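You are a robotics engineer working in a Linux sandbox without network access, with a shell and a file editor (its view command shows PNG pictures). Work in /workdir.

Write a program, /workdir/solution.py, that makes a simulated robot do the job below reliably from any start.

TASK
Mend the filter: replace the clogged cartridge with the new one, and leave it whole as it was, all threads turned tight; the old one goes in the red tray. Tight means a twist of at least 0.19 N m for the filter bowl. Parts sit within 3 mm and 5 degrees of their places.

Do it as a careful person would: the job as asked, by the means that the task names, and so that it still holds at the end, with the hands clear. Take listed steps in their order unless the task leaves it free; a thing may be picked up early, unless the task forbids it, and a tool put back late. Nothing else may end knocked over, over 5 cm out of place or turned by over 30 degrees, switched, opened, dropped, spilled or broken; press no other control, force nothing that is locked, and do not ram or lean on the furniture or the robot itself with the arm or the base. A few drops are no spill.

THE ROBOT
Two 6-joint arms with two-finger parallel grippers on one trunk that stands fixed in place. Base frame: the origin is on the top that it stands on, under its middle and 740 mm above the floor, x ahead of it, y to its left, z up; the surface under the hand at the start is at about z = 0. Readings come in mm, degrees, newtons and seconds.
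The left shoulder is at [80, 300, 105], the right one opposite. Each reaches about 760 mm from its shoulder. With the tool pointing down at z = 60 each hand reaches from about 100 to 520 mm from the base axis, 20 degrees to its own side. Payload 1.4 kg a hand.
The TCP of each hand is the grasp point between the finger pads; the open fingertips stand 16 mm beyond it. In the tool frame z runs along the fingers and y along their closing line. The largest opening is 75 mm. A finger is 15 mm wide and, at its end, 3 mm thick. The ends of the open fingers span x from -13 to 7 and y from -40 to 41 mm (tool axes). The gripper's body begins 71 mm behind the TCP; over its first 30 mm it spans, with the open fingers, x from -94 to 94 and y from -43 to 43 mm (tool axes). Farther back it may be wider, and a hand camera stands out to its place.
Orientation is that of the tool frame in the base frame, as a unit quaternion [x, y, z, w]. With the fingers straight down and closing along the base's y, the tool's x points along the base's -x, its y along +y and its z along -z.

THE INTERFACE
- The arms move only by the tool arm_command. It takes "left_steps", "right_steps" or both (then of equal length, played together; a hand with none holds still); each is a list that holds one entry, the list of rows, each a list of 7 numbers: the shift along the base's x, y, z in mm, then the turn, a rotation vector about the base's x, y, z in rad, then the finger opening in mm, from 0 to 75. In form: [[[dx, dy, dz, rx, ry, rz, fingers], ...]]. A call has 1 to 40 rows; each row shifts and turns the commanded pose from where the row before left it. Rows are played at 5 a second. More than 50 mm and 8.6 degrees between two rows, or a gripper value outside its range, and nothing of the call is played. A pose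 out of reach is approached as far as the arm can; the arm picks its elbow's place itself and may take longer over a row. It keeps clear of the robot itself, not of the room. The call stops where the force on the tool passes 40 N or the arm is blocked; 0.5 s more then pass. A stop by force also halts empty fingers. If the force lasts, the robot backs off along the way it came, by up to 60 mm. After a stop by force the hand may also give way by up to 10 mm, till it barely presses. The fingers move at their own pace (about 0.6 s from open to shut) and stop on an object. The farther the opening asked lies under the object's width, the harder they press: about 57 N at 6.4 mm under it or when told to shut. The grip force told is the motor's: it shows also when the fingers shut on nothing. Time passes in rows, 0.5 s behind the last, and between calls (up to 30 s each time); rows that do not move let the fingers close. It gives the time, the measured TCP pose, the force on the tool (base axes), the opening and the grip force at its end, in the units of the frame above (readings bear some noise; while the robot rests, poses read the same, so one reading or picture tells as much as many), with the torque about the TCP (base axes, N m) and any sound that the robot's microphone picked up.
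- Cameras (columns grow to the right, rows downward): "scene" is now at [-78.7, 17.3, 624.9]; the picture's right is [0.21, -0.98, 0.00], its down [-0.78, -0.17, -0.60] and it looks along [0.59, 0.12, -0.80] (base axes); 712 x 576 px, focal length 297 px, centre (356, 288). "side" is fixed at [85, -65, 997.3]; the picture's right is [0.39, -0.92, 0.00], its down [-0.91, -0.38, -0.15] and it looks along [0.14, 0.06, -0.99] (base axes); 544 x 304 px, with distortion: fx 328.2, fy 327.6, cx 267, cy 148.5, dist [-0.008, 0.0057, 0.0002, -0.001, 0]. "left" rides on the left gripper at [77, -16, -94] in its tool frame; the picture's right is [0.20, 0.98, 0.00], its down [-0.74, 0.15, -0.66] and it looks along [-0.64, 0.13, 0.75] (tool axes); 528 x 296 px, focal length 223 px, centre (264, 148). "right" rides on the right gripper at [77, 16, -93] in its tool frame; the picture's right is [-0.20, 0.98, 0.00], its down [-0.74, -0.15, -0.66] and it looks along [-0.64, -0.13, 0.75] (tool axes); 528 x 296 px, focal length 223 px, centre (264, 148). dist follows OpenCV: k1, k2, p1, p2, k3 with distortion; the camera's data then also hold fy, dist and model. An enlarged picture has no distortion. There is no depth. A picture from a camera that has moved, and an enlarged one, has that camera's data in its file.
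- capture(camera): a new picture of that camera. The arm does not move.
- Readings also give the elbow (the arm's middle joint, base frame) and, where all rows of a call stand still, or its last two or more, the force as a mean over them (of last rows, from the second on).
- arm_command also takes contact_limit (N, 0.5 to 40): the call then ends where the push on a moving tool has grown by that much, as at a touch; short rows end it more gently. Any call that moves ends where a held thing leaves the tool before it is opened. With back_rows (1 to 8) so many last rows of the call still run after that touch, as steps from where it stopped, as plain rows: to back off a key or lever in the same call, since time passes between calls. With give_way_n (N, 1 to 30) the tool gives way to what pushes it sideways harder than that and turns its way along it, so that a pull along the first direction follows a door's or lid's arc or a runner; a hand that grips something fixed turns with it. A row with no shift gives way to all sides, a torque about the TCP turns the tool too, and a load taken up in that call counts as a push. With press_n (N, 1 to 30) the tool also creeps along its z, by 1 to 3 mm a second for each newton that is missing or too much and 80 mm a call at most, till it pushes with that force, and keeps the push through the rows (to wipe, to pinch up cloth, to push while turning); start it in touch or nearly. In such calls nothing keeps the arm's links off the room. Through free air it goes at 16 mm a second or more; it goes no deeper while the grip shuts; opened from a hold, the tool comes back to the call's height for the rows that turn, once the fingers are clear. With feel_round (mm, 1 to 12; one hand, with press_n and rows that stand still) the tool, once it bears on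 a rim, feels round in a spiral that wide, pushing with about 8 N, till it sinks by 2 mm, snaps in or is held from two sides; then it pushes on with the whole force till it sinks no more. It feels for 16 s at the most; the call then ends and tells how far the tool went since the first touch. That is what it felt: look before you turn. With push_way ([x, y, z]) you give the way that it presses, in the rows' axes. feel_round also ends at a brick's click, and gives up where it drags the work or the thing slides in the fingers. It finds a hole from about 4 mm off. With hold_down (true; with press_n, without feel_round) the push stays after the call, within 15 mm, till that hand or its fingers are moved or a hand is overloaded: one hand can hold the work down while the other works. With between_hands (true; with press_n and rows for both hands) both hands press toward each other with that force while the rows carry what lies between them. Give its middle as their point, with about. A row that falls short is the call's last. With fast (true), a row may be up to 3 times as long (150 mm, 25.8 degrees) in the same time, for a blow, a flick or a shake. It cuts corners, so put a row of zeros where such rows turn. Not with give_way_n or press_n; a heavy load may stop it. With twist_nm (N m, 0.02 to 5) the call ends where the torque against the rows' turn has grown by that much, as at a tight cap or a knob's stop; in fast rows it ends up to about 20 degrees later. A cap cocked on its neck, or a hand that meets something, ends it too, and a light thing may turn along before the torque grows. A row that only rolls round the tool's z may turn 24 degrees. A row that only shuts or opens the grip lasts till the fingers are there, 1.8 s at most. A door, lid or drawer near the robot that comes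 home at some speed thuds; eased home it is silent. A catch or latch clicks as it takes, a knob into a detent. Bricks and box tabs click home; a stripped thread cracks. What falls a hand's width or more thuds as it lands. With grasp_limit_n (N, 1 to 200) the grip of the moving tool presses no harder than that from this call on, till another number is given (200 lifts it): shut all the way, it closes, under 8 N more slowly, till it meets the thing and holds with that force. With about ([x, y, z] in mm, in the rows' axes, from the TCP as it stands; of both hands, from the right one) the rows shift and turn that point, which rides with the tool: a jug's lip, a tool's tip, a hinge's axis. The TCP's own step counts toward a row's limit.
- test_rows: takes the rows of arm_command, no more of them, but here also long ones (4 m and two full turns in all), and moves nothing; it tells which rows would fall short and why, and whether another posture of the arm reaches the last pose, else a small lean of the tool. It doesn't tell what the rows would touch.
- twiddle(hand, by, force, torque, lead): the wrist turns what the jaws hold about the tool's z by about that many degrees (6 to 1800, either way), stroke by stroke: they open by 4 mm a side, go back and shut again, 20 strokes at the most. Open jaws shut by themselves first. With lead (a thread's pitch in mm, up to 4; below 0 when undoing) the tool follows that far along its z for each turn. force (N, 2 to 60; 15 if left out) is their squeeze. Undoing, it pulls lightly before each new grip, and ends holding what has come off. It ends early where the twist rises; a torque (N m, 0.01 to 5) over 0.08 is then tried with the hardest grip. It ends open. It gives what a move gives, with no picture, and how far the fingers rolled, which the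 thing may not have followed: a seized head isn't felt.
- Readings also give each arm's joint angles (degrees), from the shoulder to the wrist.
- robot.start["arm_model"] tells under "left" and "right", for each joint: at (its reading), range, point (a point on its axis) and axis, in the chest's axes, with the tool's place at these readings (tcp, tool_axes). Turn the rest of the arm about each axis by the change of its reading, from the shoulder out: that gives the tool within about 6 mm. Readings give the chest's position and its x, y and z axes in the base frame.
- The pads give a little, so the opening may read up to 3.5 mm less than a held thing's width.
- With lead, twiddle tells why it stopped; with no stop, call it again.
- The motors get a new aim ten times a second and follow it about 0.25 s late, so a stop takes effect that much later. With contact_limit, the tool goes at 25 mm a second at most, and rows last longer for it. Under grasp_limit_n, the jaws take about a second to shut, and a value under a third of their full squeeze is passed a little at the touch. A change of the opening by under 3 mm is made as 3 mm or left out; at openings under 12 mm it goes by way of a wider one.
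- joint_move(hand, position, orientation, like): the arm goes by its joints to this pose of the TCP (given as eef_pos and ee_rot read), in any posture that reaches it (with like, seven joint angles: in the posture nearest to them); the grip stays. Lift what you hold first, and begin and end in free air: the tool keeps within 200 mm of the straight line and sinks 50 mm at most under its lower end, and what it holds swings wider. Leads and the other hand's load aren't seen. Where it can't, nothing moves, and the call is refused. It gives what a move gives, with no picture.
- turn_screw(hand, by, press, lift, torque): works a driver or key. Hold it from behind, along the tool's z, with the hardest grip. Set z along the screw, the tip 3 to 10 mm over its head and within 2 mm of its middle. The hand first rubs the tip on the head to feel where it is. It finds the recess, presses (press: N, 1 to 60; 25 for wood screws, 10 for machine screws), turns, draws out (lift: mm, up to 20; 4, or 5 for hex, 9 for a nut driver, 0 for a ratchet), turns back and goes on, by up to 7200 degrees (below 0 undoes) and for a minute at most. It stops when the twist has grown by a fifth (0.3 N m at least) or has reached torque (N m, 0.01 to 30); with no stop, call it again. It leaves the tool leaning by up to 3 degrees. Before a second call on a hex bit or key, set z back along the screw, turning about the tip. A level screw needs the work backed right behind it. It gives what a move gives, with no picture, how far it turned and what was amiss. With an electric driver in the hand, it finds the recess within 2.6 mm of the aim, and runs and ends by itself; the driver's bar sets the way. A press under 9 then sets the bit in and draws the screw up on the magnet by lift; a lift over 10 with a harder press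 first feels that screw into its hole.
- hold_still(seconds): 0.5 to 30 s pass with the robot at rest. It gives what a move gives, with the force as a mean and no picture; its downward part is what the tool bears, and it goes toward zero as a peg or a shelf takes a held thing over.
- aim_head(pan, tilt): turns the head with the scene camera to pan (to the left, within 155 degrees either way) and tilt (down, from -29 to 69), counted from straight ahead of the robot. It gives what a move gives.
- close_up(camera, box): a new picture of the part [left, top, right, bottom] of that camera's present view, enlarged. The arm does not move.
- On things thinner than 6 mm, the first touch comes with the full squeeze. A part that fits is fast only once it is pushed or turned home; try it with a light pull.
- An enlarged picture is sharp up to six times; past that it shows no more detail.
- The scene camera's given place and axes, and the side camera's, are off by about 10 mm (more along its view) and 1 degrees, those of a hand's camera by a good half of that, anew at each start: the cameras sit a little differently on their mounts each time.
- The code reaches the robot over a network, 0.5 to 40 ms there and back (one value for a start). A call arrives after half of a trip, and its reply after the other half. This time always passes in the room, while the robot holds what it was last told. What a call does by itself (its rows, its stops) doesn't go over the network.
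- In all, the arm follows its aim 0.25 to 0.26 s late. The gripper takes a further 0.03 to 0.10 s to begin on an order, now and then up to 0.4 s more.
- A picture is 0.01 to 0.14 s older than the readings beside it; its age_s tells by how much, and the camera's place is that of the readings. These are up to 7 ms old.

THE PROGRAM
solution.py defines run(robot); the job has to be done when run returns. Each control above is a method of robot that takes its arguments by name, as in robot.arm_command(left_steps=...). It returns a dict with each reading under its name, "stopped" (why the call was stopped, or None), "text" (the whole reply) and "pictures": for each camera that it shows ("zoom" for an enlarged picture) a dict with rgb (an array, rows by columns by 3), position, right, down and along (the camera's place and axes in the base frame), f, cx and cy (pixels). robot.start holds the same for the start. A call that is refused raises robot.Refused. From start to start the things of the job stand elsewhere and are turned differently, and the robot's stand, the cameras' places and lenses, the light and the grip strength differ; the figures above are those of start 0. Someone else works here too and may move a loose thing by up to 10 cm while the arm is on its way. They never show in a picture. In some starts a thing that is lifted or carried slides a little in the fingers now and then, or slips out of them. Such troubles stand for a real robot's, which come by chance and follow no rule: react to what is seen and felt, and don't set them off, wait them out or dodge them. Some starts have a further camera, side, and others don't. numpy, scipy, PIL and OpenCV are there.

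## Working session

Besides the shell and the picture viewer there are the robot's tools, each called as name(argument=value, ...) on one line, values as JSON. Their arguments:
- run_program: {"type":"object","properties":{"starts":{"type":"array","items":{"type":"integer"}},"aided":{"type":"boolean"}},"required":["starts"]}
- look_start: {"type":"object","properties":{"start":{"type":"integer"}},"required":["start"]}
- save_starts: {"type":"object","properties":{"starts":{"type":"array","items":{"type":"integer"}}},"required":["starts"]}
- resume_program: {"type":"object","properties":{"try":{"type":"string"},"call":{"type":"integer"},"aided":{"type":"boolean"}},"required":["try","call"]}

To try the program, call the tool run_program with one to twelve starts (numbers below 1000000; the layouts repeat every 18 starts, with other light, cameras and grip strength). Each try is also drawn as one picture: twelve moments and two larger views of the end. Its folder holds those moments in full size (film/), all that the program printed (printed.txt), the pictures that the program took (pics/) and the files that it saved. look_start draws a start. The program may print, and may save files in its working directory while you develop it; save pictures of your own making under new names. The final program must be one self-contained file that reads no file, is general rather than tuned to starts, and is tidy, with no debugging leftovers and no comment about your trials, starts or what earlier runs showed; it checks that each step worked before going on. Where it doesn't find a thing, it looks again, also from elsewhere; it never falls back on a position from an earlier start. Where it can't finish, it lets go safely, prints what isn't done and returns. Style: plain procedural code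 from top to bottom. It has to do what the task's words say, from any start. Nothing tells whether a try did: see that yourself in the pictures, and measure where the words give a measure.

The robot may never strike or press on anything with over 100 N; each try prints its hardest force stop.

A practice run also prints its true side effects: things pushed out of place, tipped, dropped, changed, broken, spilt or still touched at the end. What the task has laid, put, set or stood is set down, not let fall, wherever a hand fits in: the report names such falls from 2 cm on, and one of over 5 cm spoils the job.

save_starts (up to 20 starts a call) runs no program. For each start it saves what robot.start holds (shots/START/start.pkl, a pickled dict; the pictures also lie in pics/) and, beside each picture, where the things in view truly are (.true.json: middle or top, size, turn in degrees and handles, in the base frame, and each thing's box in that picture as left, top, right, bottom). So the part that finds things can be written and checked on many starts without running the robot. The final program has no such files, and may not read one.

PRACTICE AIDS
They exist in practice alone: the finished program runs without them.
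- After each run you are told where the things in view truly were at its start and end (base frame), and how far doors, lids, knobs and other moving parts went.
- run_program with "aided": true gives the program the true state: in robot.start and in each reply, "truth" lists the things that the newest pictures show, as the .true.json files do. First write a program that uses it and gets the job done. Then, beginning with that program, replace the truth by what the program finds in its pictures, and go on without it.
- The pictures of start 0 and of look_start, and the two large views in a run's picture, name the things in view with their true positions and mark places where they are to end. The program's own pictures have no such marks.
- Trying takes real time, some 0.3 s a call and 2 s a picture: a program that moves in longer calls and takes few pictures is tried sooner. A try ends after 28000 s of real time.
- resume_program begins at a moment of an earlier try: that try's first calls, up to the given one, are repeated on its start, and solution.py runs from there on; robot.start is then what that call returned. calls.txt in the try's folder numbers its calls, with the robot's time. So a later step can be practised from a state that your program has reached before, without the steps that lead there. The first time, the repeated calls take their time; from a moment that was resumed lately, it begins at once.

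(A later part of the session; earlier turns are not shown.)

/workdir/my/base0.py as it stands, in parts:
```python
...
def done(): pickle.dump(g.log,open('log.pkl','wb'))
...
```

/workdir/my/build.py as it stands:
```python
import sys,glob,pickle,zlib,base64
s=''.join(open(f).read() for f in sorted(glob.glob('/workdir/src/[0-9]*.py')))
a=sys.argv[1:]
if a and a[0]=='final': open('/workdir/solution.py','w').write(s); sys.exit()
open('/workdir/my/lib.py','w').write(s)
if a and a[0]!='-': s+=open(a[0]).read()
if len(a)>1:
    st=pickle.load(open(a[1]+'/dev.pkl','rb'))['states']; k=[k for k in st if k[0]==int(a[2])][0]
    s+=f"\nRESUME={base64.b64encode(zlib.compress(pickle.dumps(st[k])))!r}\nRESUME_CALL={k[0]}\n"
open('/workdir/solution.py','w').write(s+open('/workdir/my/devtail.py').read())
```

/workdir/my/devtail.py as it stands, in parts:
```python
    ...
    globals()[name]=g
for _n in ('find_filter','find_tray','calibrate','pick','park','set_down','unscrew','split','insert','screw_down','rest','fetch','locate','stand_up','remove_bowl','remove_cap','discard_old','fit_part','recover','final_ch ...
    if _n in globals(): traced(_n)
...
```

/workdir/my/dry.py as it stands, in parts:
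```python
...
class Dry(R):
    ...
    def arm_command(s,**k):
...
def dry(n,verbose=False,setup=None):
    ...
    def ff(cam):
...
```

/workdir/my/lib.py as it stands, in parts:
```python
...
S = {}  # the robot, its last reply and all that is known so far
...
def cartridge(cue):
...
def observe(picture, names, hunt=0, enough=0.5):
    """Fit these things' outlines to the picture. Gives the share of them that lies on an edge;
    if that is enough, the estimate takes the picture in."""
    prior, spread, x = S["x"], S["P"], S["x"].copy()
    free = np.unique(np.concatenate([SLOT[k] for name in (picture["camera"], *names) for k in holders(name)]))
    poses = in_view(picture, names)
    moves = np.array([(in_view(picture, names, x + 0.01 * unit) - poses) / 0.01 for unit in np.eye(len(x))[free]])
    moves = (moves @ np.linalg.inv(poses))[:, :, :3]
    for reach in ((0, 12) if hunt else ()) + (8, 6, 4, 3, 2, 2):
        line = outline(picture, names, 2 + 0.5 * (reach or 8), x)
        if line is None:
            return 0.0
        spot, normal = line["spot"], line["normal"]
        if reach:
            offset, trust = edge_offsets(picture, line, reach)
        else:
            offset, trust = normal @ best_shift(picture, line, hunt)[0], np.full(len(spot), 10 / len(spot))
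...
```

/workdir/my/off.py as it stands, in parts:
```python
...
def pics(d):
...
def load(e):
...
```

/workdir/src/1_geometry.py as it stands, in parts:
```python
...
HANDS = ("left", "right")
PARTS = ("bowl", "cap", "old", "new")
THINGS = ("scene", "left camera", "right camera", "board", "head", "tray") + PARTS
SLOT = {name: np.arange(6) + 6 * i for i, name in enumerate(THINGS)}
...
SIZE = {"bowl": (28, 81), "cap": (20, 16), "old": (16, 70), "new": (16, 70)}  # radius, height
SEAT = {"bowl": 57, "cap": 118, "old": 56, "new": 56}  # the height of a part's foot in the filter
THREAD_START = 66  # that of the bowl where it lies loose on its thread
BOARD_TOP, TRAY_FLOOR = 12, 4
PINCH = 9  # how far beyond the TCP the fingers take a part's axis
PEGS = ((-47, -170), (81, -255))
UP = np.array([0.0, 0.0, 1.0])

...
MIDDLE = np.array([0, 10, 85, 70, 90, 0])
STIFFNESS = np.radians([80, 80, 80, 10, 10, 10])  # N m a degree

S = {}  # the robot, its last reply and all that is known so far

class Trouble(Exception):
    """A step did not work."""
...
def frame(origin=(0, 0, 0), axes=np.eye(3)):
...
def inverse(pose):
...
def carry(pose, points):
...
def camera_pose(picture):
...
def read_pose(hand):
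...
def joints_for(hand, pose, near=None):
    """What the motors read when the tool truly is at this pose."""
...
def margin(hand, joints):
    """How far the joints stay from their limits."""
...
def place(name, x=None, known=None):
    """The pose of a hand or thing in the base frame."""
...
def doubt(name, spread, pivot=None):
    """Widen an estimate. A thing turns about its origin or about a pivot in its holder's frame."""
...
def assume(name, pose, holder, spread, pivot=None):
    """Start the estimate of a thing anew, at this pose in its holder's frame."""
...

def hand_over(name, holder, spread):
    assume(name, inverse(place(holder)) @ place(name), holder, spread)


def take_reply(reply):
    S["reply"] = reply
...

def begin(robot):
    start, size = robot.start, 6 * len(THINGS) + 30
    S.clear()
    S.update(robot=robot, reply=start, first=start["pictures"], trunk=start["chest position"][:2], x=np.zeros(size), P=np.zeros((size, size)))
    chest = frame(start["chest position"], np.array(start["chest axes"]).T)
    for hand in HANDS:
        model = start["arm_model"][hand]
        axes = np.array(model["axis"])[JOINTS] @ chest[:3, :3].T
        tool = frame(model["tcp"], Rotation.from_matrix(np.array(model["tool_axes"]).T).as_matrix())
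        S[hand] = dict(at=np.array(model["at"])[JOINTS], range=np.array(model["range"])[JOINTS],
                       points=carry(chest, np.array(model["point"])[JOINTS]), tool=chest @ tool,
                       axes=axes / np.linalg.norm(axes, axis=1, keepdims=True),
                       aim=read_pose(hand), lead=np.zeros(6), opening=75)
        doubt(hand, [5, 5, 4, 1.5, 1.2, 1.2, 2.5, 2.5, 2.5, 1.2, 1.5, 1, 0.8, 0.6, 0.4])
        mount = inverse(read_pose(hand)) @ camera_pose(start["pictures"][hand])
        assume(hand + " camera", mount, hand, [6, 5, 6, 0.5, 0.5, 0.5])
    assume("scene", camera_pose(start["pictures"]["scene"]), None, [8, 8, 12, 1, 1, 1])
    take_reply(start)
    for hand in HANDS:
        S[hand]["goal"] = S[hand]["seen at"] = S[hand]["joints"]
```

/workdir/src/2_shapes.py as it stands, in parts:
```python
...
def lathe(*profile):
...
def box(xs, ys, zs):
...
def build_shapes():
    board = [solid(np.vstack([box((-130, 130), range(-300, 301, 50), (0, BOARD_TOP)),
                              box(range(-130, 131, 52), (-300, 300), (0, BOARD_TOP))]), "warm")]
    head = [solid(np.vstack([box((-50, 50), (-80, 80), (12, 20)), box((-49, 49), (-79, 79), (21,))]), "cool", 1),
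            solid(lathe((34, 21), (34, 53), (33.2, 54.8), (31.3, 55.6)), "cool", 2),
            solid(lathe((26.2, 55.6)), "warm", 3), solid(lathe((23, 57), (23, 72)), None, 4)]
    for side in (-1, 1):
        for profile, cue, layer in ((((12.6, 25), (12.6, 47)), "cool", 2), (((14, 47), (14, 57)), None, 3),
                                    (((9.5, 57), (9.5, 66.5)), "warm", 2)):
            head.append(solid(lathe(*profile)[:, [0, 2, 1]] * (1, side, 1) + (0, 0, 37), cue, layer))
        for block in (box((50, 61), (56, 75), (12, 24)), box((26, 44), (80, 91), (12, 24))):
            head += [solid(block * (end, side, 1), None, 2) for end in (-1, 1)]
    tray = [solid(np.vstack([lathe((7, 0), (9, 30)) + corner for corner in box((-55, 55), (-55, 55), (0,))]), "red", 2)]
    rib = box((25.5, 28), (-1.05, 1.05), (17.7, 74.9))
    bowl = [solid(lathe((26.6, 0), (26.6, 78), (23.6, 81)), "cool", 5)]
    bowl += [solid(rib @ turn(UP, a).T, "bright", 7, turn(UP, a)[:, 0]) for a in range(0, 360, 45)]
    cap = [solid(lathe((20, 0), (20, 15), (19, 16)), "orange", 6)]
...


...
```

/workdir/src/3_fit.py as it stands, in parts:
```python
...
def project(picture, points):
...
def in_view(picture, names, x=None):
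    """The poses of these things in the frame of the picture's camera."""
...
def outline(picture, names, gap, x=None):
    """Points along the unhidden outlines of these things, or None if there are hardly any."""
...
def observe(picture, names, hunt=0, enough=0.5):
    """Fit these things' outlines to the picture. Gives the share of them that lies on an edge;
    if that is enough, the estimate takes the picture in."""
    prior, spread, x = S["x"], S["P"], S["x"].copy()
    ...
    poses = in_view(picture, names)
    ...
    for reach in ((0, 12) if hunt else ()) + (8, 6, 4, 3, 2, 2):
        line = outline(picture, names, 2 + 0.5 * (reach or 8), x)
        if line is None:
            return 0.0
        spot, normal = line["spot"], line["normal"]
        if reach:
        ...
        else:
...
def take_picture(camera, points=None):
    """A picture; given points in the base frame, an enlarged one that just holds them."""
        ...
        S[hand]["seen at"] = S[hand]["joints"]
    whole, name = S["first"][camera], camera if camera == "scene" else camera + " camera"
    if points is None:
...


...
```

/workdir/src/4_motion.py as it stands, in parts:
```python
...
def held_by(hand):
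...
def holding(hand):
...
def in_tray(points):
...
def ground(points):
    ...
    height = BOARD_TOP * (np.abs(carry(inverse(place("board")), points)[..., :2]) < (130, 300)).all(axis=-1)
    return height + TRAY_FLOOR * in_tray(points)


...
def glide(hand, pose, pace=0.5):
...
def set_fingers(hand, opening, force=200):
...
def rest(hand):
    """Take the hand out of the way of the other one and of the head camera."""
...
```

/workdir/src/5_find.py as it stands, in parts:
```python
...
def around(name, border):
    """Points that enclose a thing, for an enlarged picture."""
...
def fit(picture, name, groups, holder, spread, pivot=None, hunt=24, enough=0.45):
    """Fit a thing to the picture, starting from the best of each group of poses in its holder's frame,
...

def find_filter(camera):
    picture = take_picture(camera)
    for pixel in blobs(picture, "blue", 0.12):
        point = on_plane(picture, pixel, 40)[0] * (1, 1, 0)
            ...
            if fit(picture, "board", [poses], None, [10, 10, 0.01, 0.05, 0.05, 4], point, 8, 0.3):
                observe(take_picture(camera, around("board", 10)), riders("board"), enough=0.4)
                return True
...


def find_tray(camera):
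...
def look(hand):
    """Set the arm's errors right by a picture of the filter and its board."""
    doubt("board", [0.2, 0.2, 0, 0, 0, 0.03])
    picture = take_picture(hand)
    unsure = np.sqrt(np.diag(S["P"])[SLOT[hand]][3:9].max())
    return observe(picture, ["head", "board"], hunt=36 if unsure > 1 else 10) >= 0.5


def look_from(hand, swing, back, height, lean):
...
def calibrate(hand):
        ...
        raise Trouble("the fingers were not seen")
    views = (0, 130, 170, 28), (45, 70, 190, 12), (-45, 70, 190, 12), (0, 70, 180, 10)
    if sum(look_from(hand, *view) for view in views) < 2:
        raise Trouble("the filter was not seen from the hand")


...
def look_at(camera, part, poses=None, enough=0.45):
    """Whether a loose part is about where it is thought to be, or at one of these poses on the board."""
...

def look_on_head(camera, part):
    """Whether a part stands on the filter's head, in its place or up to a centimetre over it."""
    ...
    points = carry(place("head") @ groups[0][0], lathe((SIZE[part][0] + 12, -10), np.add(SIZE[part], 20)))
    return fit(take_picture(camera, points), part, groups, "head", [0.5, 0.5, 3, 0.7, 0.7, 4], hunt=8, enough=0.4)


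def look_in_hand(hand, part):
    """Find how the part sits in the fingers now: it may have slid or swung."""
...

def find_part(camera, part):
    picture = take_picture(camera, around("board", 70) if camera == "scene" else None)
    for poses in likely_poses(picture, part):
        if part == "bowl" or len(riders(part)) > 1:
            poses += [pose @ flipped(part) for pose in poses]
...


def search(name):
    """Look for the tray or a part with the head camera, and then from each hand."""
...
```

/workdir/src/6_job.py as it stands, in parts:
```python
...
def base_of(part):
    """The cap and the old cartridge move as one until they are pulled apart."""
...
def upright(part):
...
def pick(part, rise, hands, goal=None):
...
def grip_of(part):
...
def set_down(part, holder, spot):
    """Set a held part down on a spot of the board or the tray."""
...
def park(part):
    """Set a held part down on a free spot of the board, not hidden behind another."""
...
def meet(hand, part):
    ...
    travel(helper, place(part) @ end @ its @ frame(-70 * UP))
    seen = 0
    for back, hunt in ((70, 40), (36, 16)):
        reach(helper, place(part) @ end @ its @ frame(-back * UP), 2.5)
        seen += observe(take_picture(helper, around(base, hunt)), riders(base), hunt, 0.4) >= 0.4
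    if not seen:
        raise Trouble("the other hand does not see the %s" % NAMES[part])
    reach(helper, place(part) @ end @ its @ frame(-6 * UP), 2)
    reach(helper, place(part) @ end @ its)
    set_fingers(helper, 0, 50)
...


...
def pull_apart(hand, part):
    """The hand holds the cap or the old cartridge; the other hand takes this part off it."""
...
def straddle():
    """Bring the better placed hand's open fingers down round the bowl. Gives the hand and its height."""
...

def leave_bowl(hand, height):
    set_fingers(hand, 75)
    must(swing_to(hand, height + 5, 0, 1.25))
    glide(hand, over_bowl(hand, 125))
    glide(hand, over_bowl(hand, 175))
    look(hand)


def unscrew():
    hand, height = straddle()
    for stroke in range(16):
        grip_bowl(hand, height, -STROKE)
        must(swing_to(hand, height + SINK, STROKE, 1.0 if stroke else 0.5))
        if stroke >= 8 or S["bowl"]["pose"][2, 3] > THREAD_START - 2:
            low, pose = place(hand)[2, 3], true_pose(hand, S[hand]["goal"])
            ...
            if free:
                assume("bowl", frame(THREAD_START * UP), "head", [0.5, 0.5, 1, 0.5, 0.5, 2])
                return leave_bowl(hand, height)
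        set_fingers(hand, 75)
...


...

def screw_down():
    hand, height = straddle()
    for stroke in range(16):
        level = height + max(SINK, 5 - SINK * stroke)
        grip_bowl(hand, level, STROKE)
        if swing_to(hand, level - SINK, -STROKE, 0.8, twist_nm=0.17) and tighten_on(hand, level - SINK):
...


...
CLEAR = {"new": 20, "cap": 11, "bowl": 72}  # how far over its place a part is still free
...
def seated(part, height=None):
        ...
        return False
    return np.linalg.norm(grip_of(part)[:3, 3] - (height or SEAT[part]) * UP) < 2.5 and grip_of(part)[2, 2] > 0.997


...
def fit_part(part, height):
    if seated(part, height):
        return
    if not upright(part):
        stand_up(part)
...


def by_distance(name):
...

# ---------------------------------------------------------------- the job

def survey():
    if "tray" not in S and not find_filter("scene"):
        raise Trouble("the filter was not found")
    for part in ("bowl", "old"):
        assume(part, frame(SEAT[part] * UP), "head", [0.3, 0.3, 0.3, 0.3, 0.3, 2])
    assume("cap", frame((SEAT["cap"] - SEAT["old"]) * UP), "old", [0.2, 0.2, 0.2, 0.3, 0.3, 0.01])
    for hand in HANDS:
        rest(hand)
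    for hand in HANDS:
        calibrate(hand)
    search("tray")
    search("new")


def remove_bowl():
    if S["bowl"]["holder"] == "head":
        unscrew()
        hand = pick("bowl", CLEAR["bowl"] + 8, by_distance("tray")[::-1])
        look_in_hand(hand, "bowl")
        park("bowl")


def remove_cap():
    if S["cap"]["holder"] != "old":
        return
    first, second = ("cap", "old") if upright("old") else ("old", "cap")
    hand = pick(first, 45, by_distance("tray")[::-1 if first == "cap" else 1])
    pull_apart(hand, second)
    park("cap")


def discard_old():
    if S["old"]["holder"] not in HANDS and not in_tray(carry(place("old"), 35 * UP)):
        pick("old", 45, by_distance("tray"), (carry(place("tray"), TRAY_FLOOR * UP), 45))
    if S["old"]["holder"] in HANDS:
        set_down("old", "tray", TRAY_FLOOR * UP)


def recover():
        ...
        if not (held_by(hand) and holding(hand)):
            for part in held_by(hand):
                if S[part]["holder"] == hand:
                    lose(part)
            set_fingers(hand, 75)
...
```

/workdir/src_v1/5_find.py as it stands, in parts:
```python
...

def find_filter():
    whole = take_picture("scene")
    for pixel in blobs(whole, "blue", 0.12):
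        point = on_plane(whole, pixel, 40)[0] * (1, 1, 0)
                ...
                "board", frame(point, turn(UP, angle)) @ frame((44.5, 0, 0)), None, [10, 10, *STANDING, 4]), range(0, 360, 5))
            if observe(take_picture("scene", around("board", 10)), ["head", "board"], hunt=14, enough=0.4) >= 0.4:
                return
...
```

```bash
cd /workdir && grep -n -B6 -A42 "STOPPED.*left the" runs/018_start3/log.txt | grep -v "> rest\|set_fingers" | cut -c1-210; cat runs/018_start3/printed.txt; grep -h "TEXT" runs/018*/log.txt | cut -d' ' -f3- | sed 's/^ *//' | cut -c1-150 | sort | uniq -c | sort -rn | head
```

```text
198-[223 314.6]     reach(1) right at [223.6 -34.6 217.9] off [ 0.  -0.1 -0.4] [-0. -0. -0.] F [0.0, -0.7, 0.9] T [-0.05, -0.01, -0.01] w 75.1 0.0 q [ 68. -37. 135.  20. 122.  45.]
201-[226 318.8]    > park new
202-[226 318.8]     > set_down new board
204:[228 322.0]      STOPPED stopped in row 11 (right hand): the held thing left the tool; the commanded pose is now the measured one
205-[228 322.0]      TEXT ['stopped in row 11 (right hand): the held thing left the tool; the commanded pose is now the measured one']
206-[228 324.7]      TROUBLE stopped in row 11 (right hand): the held thing left the tool; the commanded pose is now the measured one
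207-[228 324.7]     TROUBLE stopped in row 11 (right hand): the held thing left the tool; the commanded pose is now the measured one
208-[228 324.7]    TROUBLE stopped in row 11 (right hand): the held thing left the tool; the commanded pose is now the measured one
209-[228 324.7]   TROUBLE stopped in row 11 (right hand): the held thing left the tool; the commanded pose is now the measured one
210-[228 324.7]  > recover
213-[232 329.5]   > search tray
216-[234 332.4]    > find_tray scene
217-[235 332.4]     observe 235 scene ['tray'] share 1.00 [-0.1 -0.1  0. ] [ 0. -0.  0.]
218-[236 332.4]   observe 236 scene ['bowl'] share 0.65 [ 0.  -0.1 -0. ] [ 0. -0.  0.] bowl: est [  33.3 -253.2   52.6] tilt 0.5 ERR [-2.7  0.8 -0.4] true tilt 0
219-[237 332.4]   observe 237 scene ['cap'] share 1.00 [-0.   0.2  0. ] [-0. -0. -0.] cap: est [  76.9 -165.1   19.7] tilt 0.2 ERR [-1.1 -0.1 -0.3] true tilt 0
220-[238 332.4]   observe 238 scene ['old'] share 1.00 [ 0.   0.3 -0.1] [-0. -0. -0.] old: est [  8.6 206.5  51.4] tilt 179.9 ERR [-1.4  0.5  0.4] true tilt 180
221-[239 332.4]   observe 239 scene ['new'] share 0.00 [0. 0. 0.] [0. 0. 0.] new: est [-855.7    1.1   36.3] tilt 0.1 ERR [-826.7  187.1  -10.7] true tilt 0
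222-[239 332.4]   > search new
225-[241 332.4]    observe 241 scene ['new'] share 0.95 [-0.  -0.1 -0.1] [ 0. -0.  0.] new: est [ -30.5 -185.4   47.1] tilt 0.2 ERR [-1.5  0.6  0.1] true tilt 0
226-[241 332.4]    observe 241 scene ['new'] share 0.36 [0. 0. 0.] [0. 0. 0.] new: est [ -15.9 -194.4   28. ] tilt 90.0 ERR [ 13.1  -8.4 -19. ] true tilt 0
227-[241 332.4]  > fit_part new 56
228-[241 332.4]   > pick new 30
231-[244 336.9]    observe 244 right ['head', 'board'] share 0.84 [-1.2 -1.5 -1.3] [-0.  -0.1  0.1]
232-[245 336.9]    observe 245 right ['new'] share 0.92 [-0.  0. -0.] [-0. -0. -0.] new: est [ -29.9 -186.7   47.1] tilt 0.3 ERR [-0.9 -0.7  0.1] true tilt 0
233-[246 337.9]    reach(1) right at [ 274.4 -184.7  106.6] off [ 1.2 -0.1 -0.3] [-0.2 -0.1 -0.1] F [2.4, 1.1, 1.6] T [-0.03, 0.05, -0.05] w 58.1 0.0 q [ 27.  -8. 116.  62.  90.   3.]
234-[247 339.1]    reach(1) right at [ 273.4 -184.    77. ] off [0.3 0.6 1.1] [-0.1 -0.2 -0. ] F [0.5, 0.4, 0.8] T [-0.03, 0.06, 0.02] w 58.1 0.1 q [ 27.  -7. 122.  55.  90.   3.]
235-[249 340.6]    reach(2) right at [ 273.4 -184.6   72.1] off [ 0.2 -0.   0.2] [-0.2 -0.  -0.1] F [-0.1, -0.1, 0.3] T [-0.03, -0.01, 0.03] w 58.1 0.2 q [ 27.  -7. 123.  54.  90.   3.]
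237-[252 343.8]   observe 252 right ['new'] share 0.84 [-0.  0. -0.] [-0.  0. -0.] new: est [ -32.  -188.2   73.5] tilt 0.7 ERR [-0.  -2.2 -0.5] true tilt 1
238-[252 343.8]   observe 252 right ['new'] share 0.84 [-0.  0. -0.] [-0.  0. -0.] new: est [ -32.  -188.2   73.5] tilt 0.7 ERR [-0.  -2.2 -0.5] true tilt 1
240-[254 346.9]   observe 254 right ['head', 'board'] share 0.99 [-0.5 -0.7  0.3] [-0.1 -0.  -0.2]
241-[255 346.9]   observe 255 right ['new'] share 0.84 [ 0.  0. -0.] [-0.  0. -0.] new: est [  0.7  -1.6 117.8] tilt 0.3 ERR [-1.3 -1.6 -0.2] true tilt 1
242-[255 346.9]   observe 255 right ['new'] share 0.84 [ 0.  0. -0.] [-0.  0. -0.] new: est [  0.7  -1.6 117.8] tilt 0.3 ERR [-1.3 -1.6 -0.2] true tilt 1
243-[260 351.0]   reach(5) right at [303.2   2.7 136.4] off [ 0.2  0.2 -0.8] [ 0.3 -0.3  0.1] F [0.8, -0.2, 0.1] T [-0.05, 0.0, 0.0] w 30.3 24.2 q [50. 23. 74. 72. 90.  3.]
244-[263 352.9]   observe 263 right ['head', 'board'] share 0.98 [-0.9  0.5  0.1] [-0.  -0.   0.1]
245-[264 352.9]   observe 264 right ['new'] share 0.89 [ 0.  0. -0.] [-0. -0.  0.] new: est [ -0.3   0.2 119.9] tilt 0.7 ERR [-1.3 -1.8 -0.1] true tilt 1
246-[264 352.9]   observe 264 right ['new'] share 0.89 [ 0.  0. -0.] [-0. -0.  0.] new: est [ -0.3   0.2 119.9] tilt 0.7 ERR [-1.3 -1.8 -0.1] true tilt 1
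stopped in row 11 (right hand): the held thing left the tool; the commanded pose is now the measured one
The filter is mended.
      1 TEXT ['stopped in row 21 (right hand): the torque grew by the amount asked; the commanded pose is now the measured one']
      1 TEXT ['stopped in row 21 (left hand): the torque grew by the amount asked; the commanded pose is now the measured one']
      1 TEXT ['stopped in row 11 (right hand): the held thing left the tool; the commanded pose is now the measured one']
```

```bash
cd /workdir && python3 - <<'E'
import re
p='src/2_shapes.py'; s=open(p).read()
s=s.replace("box((25.5, 28), (-1.05, 1.05), (17.7, 74.9))","box((26.2, 28.4), (-1.05, 1.05), (17.7, 74.9))").replace("lathe((26.6, 0), (26.6, 78), (23.6, 81))","lathe((27, 0), (27, 77.6), (24, 80.6))")
open(p,'w').write(s)
p='src/3_fit.py'; s=open(p).read()
s=s.replace('''    """Fit these things' outlines to the picture. Gives the share of them that lies on an edge;
    if that is enough, the estimate takes the picture in."""''','''    """Fit these things' outlines to the picture, after hunting for the first one within so many pixels.
    Gives the share of the outlines that lies on an edge; if that is enough, the estimate takes the picture in."""''')
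s=s.replace('''        line = outline(picture, names, 2 + 0.5 * (reach or 8), x)
        if line is None:
            return 0.0
''','''        line = outline(picture, names if 0 < reach < 12 else names[:1], 2 + 0.5 * (reach or 8), x)
        if line is None and 0 < reach < 12:
            return 0.0
        if line is None:
            continue
''')
open('/tmp/3_new.py','w').write(s)
E
python3 my/build.py - ; cd my; cat > t34.py <<'E'
import os; os.environ['OMP_NUM_THREADS']='1'; os.environ['OPENBLAS_NUM_THREADS']='1'
from off import *
import copy, multiprocessing as mp
cv2.setNumThreads(1)
old_observe=observe
exec(open('/tmp/3_new.py').read())
C=[]
for run in ('018_start3','018_start5','018_start15','018_start7'):
    E=pics('/workdir/runs/'+run)
    for e in E:
        if e['n'] in (7,17): C.append((run,e))
def one(a):
    i,seed=a; run,e=C[i]; rng=np.random.default_rng(seed); out=[]
    p=load(e); hand=p['camera'].split()[0]
    observe(p,['head'],50); sh=observe(p,['head','board'],10); xt=S['x'].copy(); T=in_view(p,['head'])[0]
    p=load(e); P=S['P'].copy(); x0=xt+1.3*rng.multivariate_normal(np.zeros(len(xt)),P,method='eigh')
    d0=np.linalg.norm(project(p,in_view(p,['head'],x0)[0][:3,3])-project(p,T[:3,3]))
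    for f,h in ((old_observe,36),(observe,36),(observe,56)):
        S.update(x=x0.copy(),P=P.copy()); s=f(p,['head','board'],h,0)
        out+=[s,np.linalg.norm(in_view(p,['head'])[0][:3,3]-T[:3,3])]
    return [i,sh,d0]+out
with mp.Pool() as pool: R=np.array(pool.map(one,[(i,s) for i in range(len(C)) for s in range(14)]))
np.set_printoptions(precision=2)
for k in (3,5,7):
    good=R[:,k+1]<4; print('good',good.mean(),'min share good',R[good,k].min(),'bad shares',np.sort(R[~good,k]),'bad d0',np.sort(R[~good,2]).round())
print([R[R[:,0]==i,1][0].round(2) for i in range(len(C))], np.percentile(R[:,2],[50,90,99]))
E
time python3 t34.py
```

```text
good 0.625 min share good 0.8254716981132075 bad shares [0.13 0.2  0.23 0.24 0.24 0.26 0.29 0.34 0.34 0.34 0.37 0.39 0.4  0.41 0.41 0.42 0.42 0.42 0.43 0.43 0.47 0.49 0.52 0.6  0.64 0.64 0.65 0.67 0.71 0.72 0.76 0.77 0.77 0.77 0.77 0.78 0.78 0.81 0.84
 0.86 0.9  0.91] bad d0 [ 8.  9. 10. 12. 14. 15. 16. 19. 20. 20. 22. 22. 22. 23. 24. 24. 25. 25. 26. 26. 27. 27. 28. 28. 29. 34. 38. 40. 41. 43. 44. 45. 45. 46. 46. 48. 48. 50. 52. 70. 71. 77.]
good 0.875 min share good 0.7323943661971831 bad shares [0.08 0.15 0.33 0.36 0.38 0.43 0.53 0.76 0.77 0.77 0.84 0.86 0.9  0.91] bad d0 [14. 16. 22. 25. 27. 44. 45. 46. 50. 52. 62. 70. 71. 77.]
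good 0.9196428571428571 min share good 0.1945945945945946 bad shares [0.08 0.76 0.77 0.77 0.85 0.86 0.9  0.9  0.93] bad d0 [14. 16. 22. 25. 27. 44. 50. 70. 77.]
[np.float64(0.99), np.float64(0.94), np.float64(0.95), np.float64(0.92), np.float64(0.94), np.float64(0.89), np.float64(0.98), np.float64(0.96)] [26.89 46.19 70.87]
real	0m20.123s
user	0m37.883s
sys	0m0.954s
```

```bash
cd /workdir/my && cat > t35.py <<'E'
import os; os.environ['OMP_NUM_THREADS']='1'; os.environ['OPENBLAS_NUM_THREADS']='1'
from off import *
import copy, multiprocessing as mp
cv2.setNumThreads(1)
src=open('/tmp/3_new.py').read()
src=src.replace("for reach in ((0, 12) if hunt else ()) + (8, 6, 4, 3, 2, 2):","for reach, count in SCHED:").replace("names if 0 < reach < 12 else names[:1]","names[:count]").replace("if line is None and 0 < reach < 12","if line is None")
exec(src)
A=[(0,1),(12,1),(8,9),(6,9),(4,9),(3,9),(2,9),(2,9)]
B=[(0,1),(12,1),(6,1),(16,9),(12,9),(8,9),(6,9),(4,9),(3,9),(2,9),(2,9)]
D=[(0,1),(8,1),(4,1),(3,1),(12,9),(8,9),(6,9),(4,9),(3,9),(2,9),(2,9)]
F=[(0,1),(20,9),(14,9),(10,9),(8,9),(6,9),(4,9),(3,9),(2,9),(2,9)]
C=[]
for run in ('018_start3','018_start5','018_start15','018_start7'):
    E=pics('/workdir/runs/'+run)
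    for e in E:
        if e['n'] in (7,17): C.append((run,e))
def one(a):
    global SCHED
    i,seed=a; run,e=C[i]; rng=np.random.default_rng(seed+100*i); out=[]
    p=load(e); hand=p['camera'].split()[0]
    SCHED=B; observe(p,['head','board'],56); sh=observe(p,['head','board'],10); xt=S['x'].copy(); T=in_view(p,['head'])[0]
    p=load(e); P=S['P'].copy(); x0=xt+1.3*rng.multivariate_normal(np.zeros(len(xt)),P,method='eigh')
    d0=np.linalg.norm(project(p,in_view(p,['head'],x0)[0][:3,3])-project(p,T[:3,3]))
    for SCHED in (A,B,D,F):
        S.update(x=x0.copy(),P=P.copy()); s=observe(p,['head','board'],60,0)
        out+=[s,np.linalg.norm(in_view(p,['head'])[0][:3,3]-T[:3,3])]
    return [i,sh,d0]+out
with mp.Pool() as pool: R=np.array(pool.map(one,[(i,s) for i in range(len(C)) for s in range(20)]))
np.set_printoptions(precision=2)
for k in (3,5,7,9):
    good=R[:,k+1]<4; print('good',good.mean(),'low shares good',np.sort(R[good,k])[:5],'bad',[(int(r[0]),int(r[2]),round(float(r[k]),2),int(r[k+1])) for r in R[~good]])
print([R[R[:,0]==i,1][0].round(2) for i in range(len(C))], np.percentile(R[:,2],[50,90,99]))
E
time python3 t35.py
```

```text
good 0.90625 low shares good [0.74 0.76 0.76 0.76 0.76] bad [(2, 30, 0.48, 35), (2, 40, 0.94, 6), (3, 67, 0.11, 26), (4, 1, 0.91, 4), (4, 22, 0.9, 6), (4, 29, 0.91, 4), (5, 8, 0.89, 9), (5, 23, 0.9, 9), (5, 39, 0.9, 10), (5, 15, 0.89, 9), (5, 35, 0.89, 9), (5, 65, 0.31, 70), (5, 58, 0.9, 9), (6, 23, 0.99, 4), (7, 64, 0.48, 59)]
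good 0.95 low shares good [0.74 0.76 0.76 0.76 0.76] bad [(2, 30, 0.44, 32), (2, 40, 0.94, 6), (4, 1, 0.91, 4), (4, 22, 0.9, 6), (4, 29, 0.91, 4), (5, 65, 0.29, 68), (6, 23, 0.99, 4), (7, 64, 0.37, 55)]
good 0.95 low shares good [0.74 0.76 0.76 0.76 0.76] bad [(2, 30, 0.45, 31), (2, 40, 0.93, 6), (4, 1, 0.92, 4), (4, 22, 0.9, 6), (4, 29, 0.91, 4), (5, 65, 0.29, 68), (6, 23, 0.99, 4), (7, 64, 0.49, 55)]
good 0.89375 low shares good [0.57 0.74 0.76 0.76 0.76] bad [(0, 24, 0.46, 27), (0, 22, 0.19, 8), (0, 53, 0.18, 7), (1, 30, 0.29, 20), (2, 40, 0.94, 6), (4, 1, 0.91, 4), (4, 22, 0.9, 6), (4, 29, 0.91, 4), (4, 24, 0.24, 13), (5, 49, 0.2, 23), (5, 65, 0.31, 69), (6, 23, 0.99, 4), (6, 36, 0.35, 5), (6, 47, 0.49, 33), (6, 22, 0.43, 44), (6, 11, 0.26, 11), (7, 64, 0.47, 56)]
[np.float64(0.99), np.float64(0.95), np.float64(0.96), np.float64(0.9), np.float64(0.93), np.float64(0.77), np.float64(0.96), np.float64(0.96)] [29.69 50.4  67.66]
real	0m42.190s
user	1m19.981s
sys	0m1.345s
```

```bash
cd /workdir && cp -r src src_v2 && python3 - <<'E'
def sub(p, *pairs):
    s=open(p).read()
    for a,b in pairs:
        assert s.count(a)==1,(p,a,s.count(a))
        s=s.replace(a,b)
    open(p,'w').write(s)

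sub('src/1_geometry.py',
('''def hand_over(name, holder, spread):
    assume(name, inverse(place(holder)) @ place(name), holder, spread)


''',''),
('''def begin(robot):
    start, size = robot.start, 6 * len(THINGS) + 30
    S.clear()
    S.update(robot=robot, reply=start, first=start["pictures"], trunk=start["chest position"][:2], x=np.zeros(size), P=np.zeros((size, size)))
''','''def forget():
    """Drop all that has been seen: only the robot's own figures and their errors are left."""
    for name in THINGS:
        S.pop(name, None)
    size = sum(map(len, SLOT.values()))
    S.update(x=np.zeros(size), P=np.zeros((size, size)), thread="started")
    for hand in HANDS:
        doubt(hand, ARM_ERRORS)
        assume(hand + " camera", S[hand]["mount"], hand, [6, 5, 6, 0.5, 0.5, 0.5])
    assume("scene", camera_pose(S["views"]["scene"]), None, [8, 8, 12, 1, 1, 1])


def begin(robot):
    start = robot.start
    S.clear()
    S.update(robot=robot, reply=start, views=dict(start["pictures"]), trunk=start["chest position"][:2])
'''),
('''                       aim=read_pose(hand), lead=np.zeros(6), opening=75)
        doubt(hand, [5, 5, 4, 1.5, 1.2, 1.2, 2.5, 2.5, 2.5, 1.2, 1.5, 1, 0.8, 0.6, 0.4])
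        mount = inverse(read_pose(hand)) @ camera_pose(start["pictures"][hand])
        assume(hand + " camera", mount, hand, [6, 5, 6, 0.5, 0.5, 0.5])
    assume("scene", camera_pose(start["pictures"]["scene"]), None, [8, 8, 12, 1, 1, 1])
''','''                       mount=inverse(read_pose(hand)) @ camera_pose(start["pictures"][hand]),
                       aim=read_pose(hand), lead=np.zeros(6), opening=75)
'''),
('''  # N m a degree
''','''  # N m a degree
ARM_ERRORS = np.r_[5, 5, 4, 1.5, 1.2, 1.2, 2.5, 2.5, 2.5, 1.2, 1.5, 1, 0.8, 0.6, 0.4]  # shift, joint offsets, gains
'''))

sub('src/3_fit.py',
('''    for reach in ((0, 12) if hunt else ()) + (8, 6, 4, 3, 2, 2):
        line = outline(picture, names, 2 + 0.5 * (reach or 8), x)
''','''    compact = [name for name in names if name != "board"]
    rounds = [(reach, compact) for reach in (0, 12, 6)[:2 if compact == names else 3] if hunt]
    rounds += [(reach, names) for reach in (12, 8, 6, 4, 3, 2, 2)[compact == names:]]
    for reach, some in rounds:
        line = outline(picture, some, 2 + 0.5 * (reach or 8), x)
'''),
('S["first"][camera]','S["views"][camera]'))

sub('src/4_motion.py',
('''    return height + TRAY_FLOOR * in_tray(points)
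''','''    plate = (np.abs(carry(inverse(place("head")), points)[..., :2]) < (50, 80)).all(axis=-1)
    return height + PLATE * plate + TRAY_FLOOR * in_tray(points)
'''))
sub('src/1_geometry.py',('BOARD_TOP, TRAY_FLOOR = 12, 4','BOARD_TOP, PLATE, TRAY_FLOOR = 12, 9, 4  # thicknesses'))

sub('src/5_find.py',
('''def find_filter(camera):
    picture = take_picture(camera)
''','''def find_filter():
    picture = take_picture("scene")
'''),
('observe(take_picture(camera, around("board", 10))','observe(take_picture("scene", around("board", 10))'),
('''    doubt("board", [0.2, 0.2, 0, 0, 0, 0.03])
    picture = take_picture(hand)
    unsure = np.sqrt(np.diag(S["P"])[SLOT[hand]][3:9].max())
    return observe(picture, ["head", "board"], hunt=36 if unsure > 1 else 10) >= 0.5
''','''    doubt("board", [0.1, 0.1, 0, 0, 0, 0.03])
    doubt("head", [0.15, 0.15, 0, 0, 0, 0.05])
    unsure = np.diag(S["P"])[SLOT[hand]][3:9].max() > 1
    hunt, enough = (60, 0.7) if unsure else (0, 0.55)
    return observe(take_picture(hand), ["head", "board"], hunt, enough) >= enough
'''),
('''    views = (0, 130, 170, 28), (45, 70, 190, 12), (-45, 70, 190, 12), (0, 70, 180, 10)
    if sum(look_from(hand, *view) for view in views) < 2:
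        raise Trouble("the filter was not seen from the hand")
''','''    seen = 0
    for view in ((0, 130, 170, 28), (45, 70, 190, 12), (-45, 70, 190, 12), (0, 70, 180, 10),
                 (25, 130, 200, 22), (-25, 130, 200, 22), (0, 100, 220, 16)):
        seen += look_from(hand, *view)
        if seen == 4:
            return
    raise Trouble("the filter was not seen from the hand")
'''),
('''def look_on_head(camera, part):''','''def look_on_head(camera, part, enough=0.4):'''),
('''    return fit(take_picture(camera, points), part, groups, "head", [0.5, 0.5, 3, 0.7, 0.7, 4], hunt=8, enough=0.4)
''','''    play = 1.5 if part == "bowl" else 0.6
    return fit(take_picture(camera, points), part, groups, "head", [play, play, 3, play, play, 4], None, 8, enough)
'''),
('''def find_part(camera, part):
''','''def find_part(camera, part):
    if "new" in S and look_on_head(camera, part, 0.55):
        return True
'''))

s=open('src/6_job.py').read()
s=s[:s.index('# ---------------------------------------------------------------- the job')]+'''# ---------------------------------------------------------------- the job

def survey():
    """Find the filter, the arms' errors, the tray and the new cartridge."""
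    forget()
    for pan in (0, 25, -25):
        if find_filter():
            break
        S["robot"].aim_head(pan=pan, tilt=55)
        S["views"]["scene"] = take_picture("scene")
        forget()
    else:
        raise Trouble("the filter was not found")
    for part in ("bowl", "old"):
        assume(part, frame(SEAT[part] * UP), "head", [0.3, 0.3, 0.3, 0.3, 0.3, 2])
    assume("cap", frame((SEAT["cap"] - SEAT["old"]) * UP), "old", [0.2, 0.2, 0.2, 0.3, 0.3, 0.01])
    for hand in HANDS:
        rest(hand)
    for hand in HANDS:
        calibrate(hand)
    search("tray")
    search("new")


def lose(part):
    assume(part, frame((-900, 0, 0)), "board", np.ones(6))


def withdraw(hand):
    """Take the hand straight away from where it worked, as far as its joints allow."""
    S[hand].update(goal=S[hand]["joints"], lead=np.zeros(6))
    pose = place(hand)
    way = UP if pose[2, 2] < -0.75 else -pose[:3, 2]
    for distance in range(int(np.clip(220 - pose[2, 3], 0, 80)) if way is UP else 60, 5, -10):
        if margin(hand, joints_for(hand, frame(distance * way) @ pose, S[hand]["joints"])) > 1:
            return glide(hand, frame(distance * way) @ pose)


def empty_hands():
    for hand in sorted(HANDS, key=lambda hand: len(held_by(hand))):
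        if not (held_by(hand) and holding(hand)):
            for part in held_by(hand)[-1:]:
                lose(part)
            if S[hand]["opening"] == 0:
                set_fingers(hand, 75)
        withdraw(hand)
    for part in PARTS:
        if part in S and S[part]["holder"] in HANDS:
            park(part)


def take_stock():
    """Put down what is held, get out of the way and see where everything is."""
    empty_hands()
    search("tray")
    for part in PARTS:
        holder = S[part]["holder"]
        if holder in PARTS or holder == "head" and S["thread"] != "free":
            continue
        if not (look_on_head("scene", part) if holder == "head" else look_at("scene", part)):
            lose(part)
            search(part)


def remove_bowl():
    if S["thread"] != "free":
        unscrew()
    if S["bowl"]["holder"] == "head":
        hand = pick("bowl", CLEAR["bowl"] + 8, by_distance("tray")[::-1])
        look_in_hand(hand, "bowl")
        park("bowl")


def remove_cap():
    """The old cartridge may come out with the cap; then both hands pull them apart."""
    first, second = ("cap", "old") if upright("old") else ("old", "cap")
    hand = pick(first, 45, by_distance("tray")[::-1 if first == "cap" else 1])
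    pull_apart(hand, second)
    park("cap")


def discarded():
    return S["old"]["holder"] == "board" and in_tray(carry(place("old"), SIZE["old"][1] / 2 * UP))


def discard_old():
    if S["old"]["holder"] not in HANDS:
        pick("old", 45, by_distance("tray"), (carry(place("tray"), TRAY_FLOOR * UP), 45))
    set_down("old", "tray", TRAY_FLOOR * UP)


def mend():
    """Do what is still to be done."""
    if not (seated("new") and seated("cap")):
        remove_bowl()
    if S["cap"]["holder"] == "old":
        remove_cap()
    if not discarded():
        discard_old()
    for part in ("new", "cap"):
        if not seated(part):
            fit_part(part, SEAT[part])
    if S["thread"] == "free" and not seated("bowl", THREAD_START):
        fit_part("bowl", THREAD_START)
    if S["thread"] != "tight" and not screw_down():
        remove_bowl()
        raise Trouble("the bowl did not take its thread")


def not_done():
    if "new" not in S:
        return ["the whole job"]
    checks = {"the old cartridge in the tray": discarded(), "the new cartridge in its place": seated("new"),
              "the cap on it": seated("cap"), "the bowl screwed tight": S["thread"] == "tight"}
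    return [words for words, done in checks.items() if not done]


def give_up():
    """Set down what is held; failing that, lower it till it touches. Then open and back away."""
    try:
        empty_hands()
    except (Trouble, S["robot"].Refused):
        for hand in filter(holding, HANDS):
            rows = [[0, 0, -8, 0, 0, 0, 0]] * 30
            take_reply(S["robot"].arm_command(**{hand + "_steps": [rows]}, contact_limit=8))
            set_fingers(hand, 75)
            S["robot"].arm_command(**{hand + "_steps": [[[0, 0, 15, 0, 0, 0, 75]] * 4]})
    print("Not done: " + ", ".join(not_done() or ["the last check"]))


def run(robot):
    begin(robot)
    for _ in range(ATTEMPTS):
        try:
            if "new" in S:
                take_stock()
            else:
                survey()
            if not not_done():
                print("The filter is mended.")
                return
            mend()
        except (Trouble, robot.Refused) as trouble:
            print(trouble)
    give_up()
'''
open('src/6_job.py','w').write(s)
sub('src/6_job.py',
('''                assume("bowl", frame(THREAD_START * UP), "head", [0.5, 0.5, 1, 0.5, 0.5, 2])
''','''                S["thread"] = "free"
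                assume("bowl", frame(THREAD_START * UP), "head", [0.5, 0.5, 1, 0.5, 0.5, 2])
'''),
('S["bowl"]["pose"][2, 3] > THREAD_START - 2','grip_of("bowl")[2, 3] > THREAD_START - 2'),
('''def screw_down():
    hand, height = straddle()
''','''def screw_down():
    """Gives whether the bowl went down its thread and became tight."""
    hand, height = straddle()
    S["thread"] = "started"
'''),
('''            leave_bowl(hand, height)
            if not (look_on_head(hand, "bowl") and seated("bowl")):
                raise Trouble("the bowl is tight but not down")
            return
        set_fingers(hand, 75)
    raise Trouble("the bowl does not get tight")
''','''            leave_bowl(hand, height)
            if not (look_on_head(hand, "bowl") and seated("bowl")):
                rest(hand)
                if not (look_on_head("scene", "bowl") and seated("bowl")):
                    return False
            S["thread"] = "tight"
            return True
        set_fingers(hand, 75)
    leave_bowl(hand, height)
    return False
'''),
('''    return np.linalg.norm(grip_of(part)[:3, 3] - (height or SEAT[part]) * UP) < 2.5 and grip_of(part)[2, 2] > 0.997
''','''    pose, slack = grip_of(part), 4.5 if part == "bowl" else 2.8
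    return np.linalg.norm(pose[:3, 3] - (height or SEAT[part]) * UP) < slack and pose[2, 2] > np.cos(np.radians(1.6 * slack))
'''),
('''    if seated(part, height):
        return
    if not upright(part):''','''    if not upright(part):'''))
sub('src/1_geometry.py',('UP = np.array','ATTEMPTS = 14\nUP = np.array'))
s=open('my/devtail.py').read()
s=s.replace("'first'","'views'").replace("'recover',","'take_stock','give_up',")
open('my/devtail.py','w').write(s)
E
grep -n "first" my/*.py | grep "S\[" ; cat my/dry.py
```

```text
my/lib.py:446:    whole, name = S["first"][camera], camera if camera == "scene" else camera + " camera"
my/t8.py:15:        f=[round(observe(dict(S["first"][hand], camera=hand + " camera"), [hand], hunt=14),2) for hand in HANDS]
from t8 import *
import sys,traceback
g=fit.__globals__
class Dry(R):
    class Refused(Exception): pass
    def __init__(s,st):
        s.start=st; s.r={k:v for k,v in st.items()}; s.t=0; s.calls=0; s.low=99; s.pose={}; s.turned=0
    def reply(s): return dict(s.r,stopped=s.stop,text='',t=s.t)
    def hold_still(s,seconds): s.stop=None; return s.reply()
    def arm_command(s,**k):
        s.calls+=1; s.stop=None
        for h in HANDS:
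            rows=k.get(h+'_steps')
            if not rows: continue
            P=s.pose.get(h,read_pose(h)); q=S[h]['joints']; rows=rows[0]; assert len(rows)<=40
            for r in rows:
                assert np.linalg.norm(r[:3])<=50 and np.linalg.norm(r[3:6])<=.15,r
                P=frame(P[:3,3]+r[:3],turn_by(np.degrees(r[3:6]))@P[:3,:3]); q=solve(h,P,q)
            s.t+=len(rows)*.2+.5; s.pose[h]=P; s.r[h+'_eef_pos']=P[:3,3]; s.r[h+'_ee_rot']=Rotation.from_matrix(P[:3,:3]).as_quat(); s.r[h+'_joint angles']=list(np.insert(q,2,0))
            w=rows[-1][6]
            if w==0 and s.r[h+'_grip_width']>0 and s.r.get(h+'open',1):
                c=carry(true_pose(h,q),PINCH*UP); d={p:min(np.linalg.norm(carry(place(p),z*UP)-c) for z in np.linspace(3,SIZE[p][1]-3,30))-(3 if p=='bowl' else 0) for p in PARTS if p in S}
                if d['bowl']<5: d['bowl']=-9
                p=min(d,key=d.get); s.r[h+'_grip_width']=2*SIZE[p][0]-1 if d[p]<8 else 0; s.r[h+'open']=0
            elif w: s.r[h+'_grip_width']=w; s.r[h+'open']=1
            if 'twist_nm' in k:
                s.turned+=1
                if s.turned>7: s.stop='twist'; s.r[h+'_wrist_torque']=[0,0,.5]; S['bowl']['pose'][2,3]=57
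        return s.reply()
real={k:g[k] for k in ('fit','observe','search','take_picture','plan_grip','set_down','plan_meeting','find_filter')}
def dry(n,verbose=False,setup=None):
    d=f'shots/{n}'; st=pickle.load(open(d+'/start.pkl','rb')); T={t['name']:t for t in json.load(open(d+'/pics/000_scene.true.json'))['things']}
    g.update(real); r=Dry(st); out=[]
    def ff(cam):
        real['find_filter'](cam); find_tray(cam); H=place('head'); tn=T['new cartridge']
        c=np.array(tn['centre'])-np.array(T['filter head']['centre'])*(1,1,0)+H[:3,3]
        assume('new',inverse(place('board'))@frame(c,np.eye(3) if tn['tilt']<45 else turn((0,1,0),90))@frame(-35*UP),'board',[1]*6)
        g.update(fit=lambda *a,**k:True,observe=lambda *a,**k:1,search=lambda n:None,take_picture=lambda *a:None,find_filter=lambda c:True); return True
    def pg(*a):
        h,hd,l=real['plan_grip'](*a); out.append(f'{a[0]}:{h[0]}{hd-bearing(h,place(a[0])[:3,3]):.0f}/{l}'); return h,hd,l
    def sd(p,h,spot): out.append(f'->{p}{spot[:2].astype(int).tolist()}'); return real['set_down'](p,h,spot)
    def pm(h,e):
        m,i=real['plan_meeting'](h,e); E=m@inverse(place(h))@e; out.append(f'meet{joints_for(h,m).astype(int).tolist()}{joints_for(other(h),E@i).astype(int).tolist()}{E[:3,2].round(1)}{ease(h,m):.0f},{ease(other(h),E@i):.0f}'); return m,i
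    g.update(find_filter=ff,plan_grip=pg,set_down=sd,plan_meeting=pm,print=lambda *a:out.append(str(a[0])))
    t=time.time()
    try: run(r)
    except Exception: out.append(traceback.format_exc()[-600:])
    return f'{n}: '+' '.join(out)+f' calls {r.calls} t {r.t:.0f} cpu {time.time()-t:.0f}'
if __name__=='__main__':
    from multiprocessing import Pool
    for l in Pool(4).imap(dry,[int(a) for a in sys.argv[1:]] or range(18)): print(l)
```

```bash
cd /workdir && cat > my/sub.py <<'E'
def sub(p, *pairs):
    p='/workdir/'+p
    s=open(p).read()
    for a,b in pairs:
        assert s.count(a)==1,(p,a,s.count(a))
        s=s.replace(a,b)
    open(p,'w').write(s)
E
cd my && python3 - <<'E'
from sub import sub
sub('src/6_job.py',
('''            for part in held_by(hand)[-1:]:
                lose(part)
''','''            for part in held_by(hand):
                lose(base_of(part))
'''),
('''    for part in PARTS:
        holder = S[part]["holder"]
        if holder in PARTS or holder == "head" and S["thread"] != "free":
            continue
        if not (look_on_head("scene", part) if holder == "head" else look_at("scene", part)):
            lose(part)
            search(part)
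''','''    covered = S["thread"] != "free"
    for part in PARTS:
        holder = S[part]["holder"]
        if holder in PARTS or holder == "head" and covered:
            continue
        if not (look_on_head("scene", part) if holder == "head" else look_at("scene", part)):
            lose(part)
            search(part)
        covered = covered or S[part]["holder"] == "head"
'''),
('''    assume("cap", frame((SEAT["cap"] - SEAT["old"]) * UP), "old", [0.2, 0.2, 0.2, 0.3, 0.3, 0.01])
''','''    cap_on_old()
'''),
('''def survey():''','''def cap_on_old():
    assume("cap", frame((SEAT["cap"] - SEAT["old"]) * UP), "old", [0.2, 0.2, 0.2, 0.3, 0.3, 0.01])


def survey():'''),
('''    hand = pick(first, 45, by_distance("tray")[::-1 if first == "cap" else 1])
    pull_apart(hand, second)
''','''    in_filter = S["old"]["holder"] == "head"
    hand = pick(first, 45, by_distance("tray")[::-1 if first == "cap" else 1])
    assume("cap", inverse(place(hand)) @ place("cap"), hand, [2, 1, 2, 1.5, 2, 1.5])
    if not (in_filter and look_on_head(hand, "old", 0.6)):
        cap_on_old()
        pull_apart(hand, second)
'''))
sub('src/5_find.py',
('''    if "new" in S and look_on_head(camera, part, 0.55):
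''','''    rival = {"old": "new", "new": "old"}.get(part)
    if (rival is None or S[rival]["holder"] != "head") and look_on_head(camera, part, 0.55):
'''))
sub('my/dry.py',("def ff(cam):","def ff():"),("real['find_filter'](cam); find_tray(cam)","real['find_filter'](); find_tray('scene')"),("find_filter=lambda c:True","find_filter=lambda:True"),
 ("g.update(fit=lambda *a,**k:True,","g.update(fit=lambda *a,**k:not(a[1]=='old' and a[-1]==0.6),"))
E
cd .. && python3 my/build.py - && OMP_NUM_THREADS=1 python3 my/dry.py 3 7 2>&1 | cut -c1-700
```

```text
3: bowl:r0/19 ->bowl[-10, -255] cap:r0/13 meet[24, -15, 153, -44, 36, 95][21, -12, 152, -49, 31, 90][0. 1. 0.]17,14 ->cap[35, -165] ->old[0, 0] new:l0/1 meet[38, -5, 107, 50, 59, 94][74, -35, 133, 15, 116, -16][-0.7 -0.6  0.5]20,20 ->new[-100, -225] new:r0/10 cap:r0/13 bowl:r0/22 The filter is mended. calls 251 t 427 cpu 7
7: bowl:r0/22 ->bowl[35, -180] cap:r0/16 meet[25, -16, 155, -50, 41, 88][21, -12, 152, -49, 31, 89][0. 1. 0.]13,14 ->cap[80, -90] ->old[0, 0] new:r0/13 cap:r-20/13 bowl:r0/22 The filter is mended. calls 229 t 413 cpu 6
```

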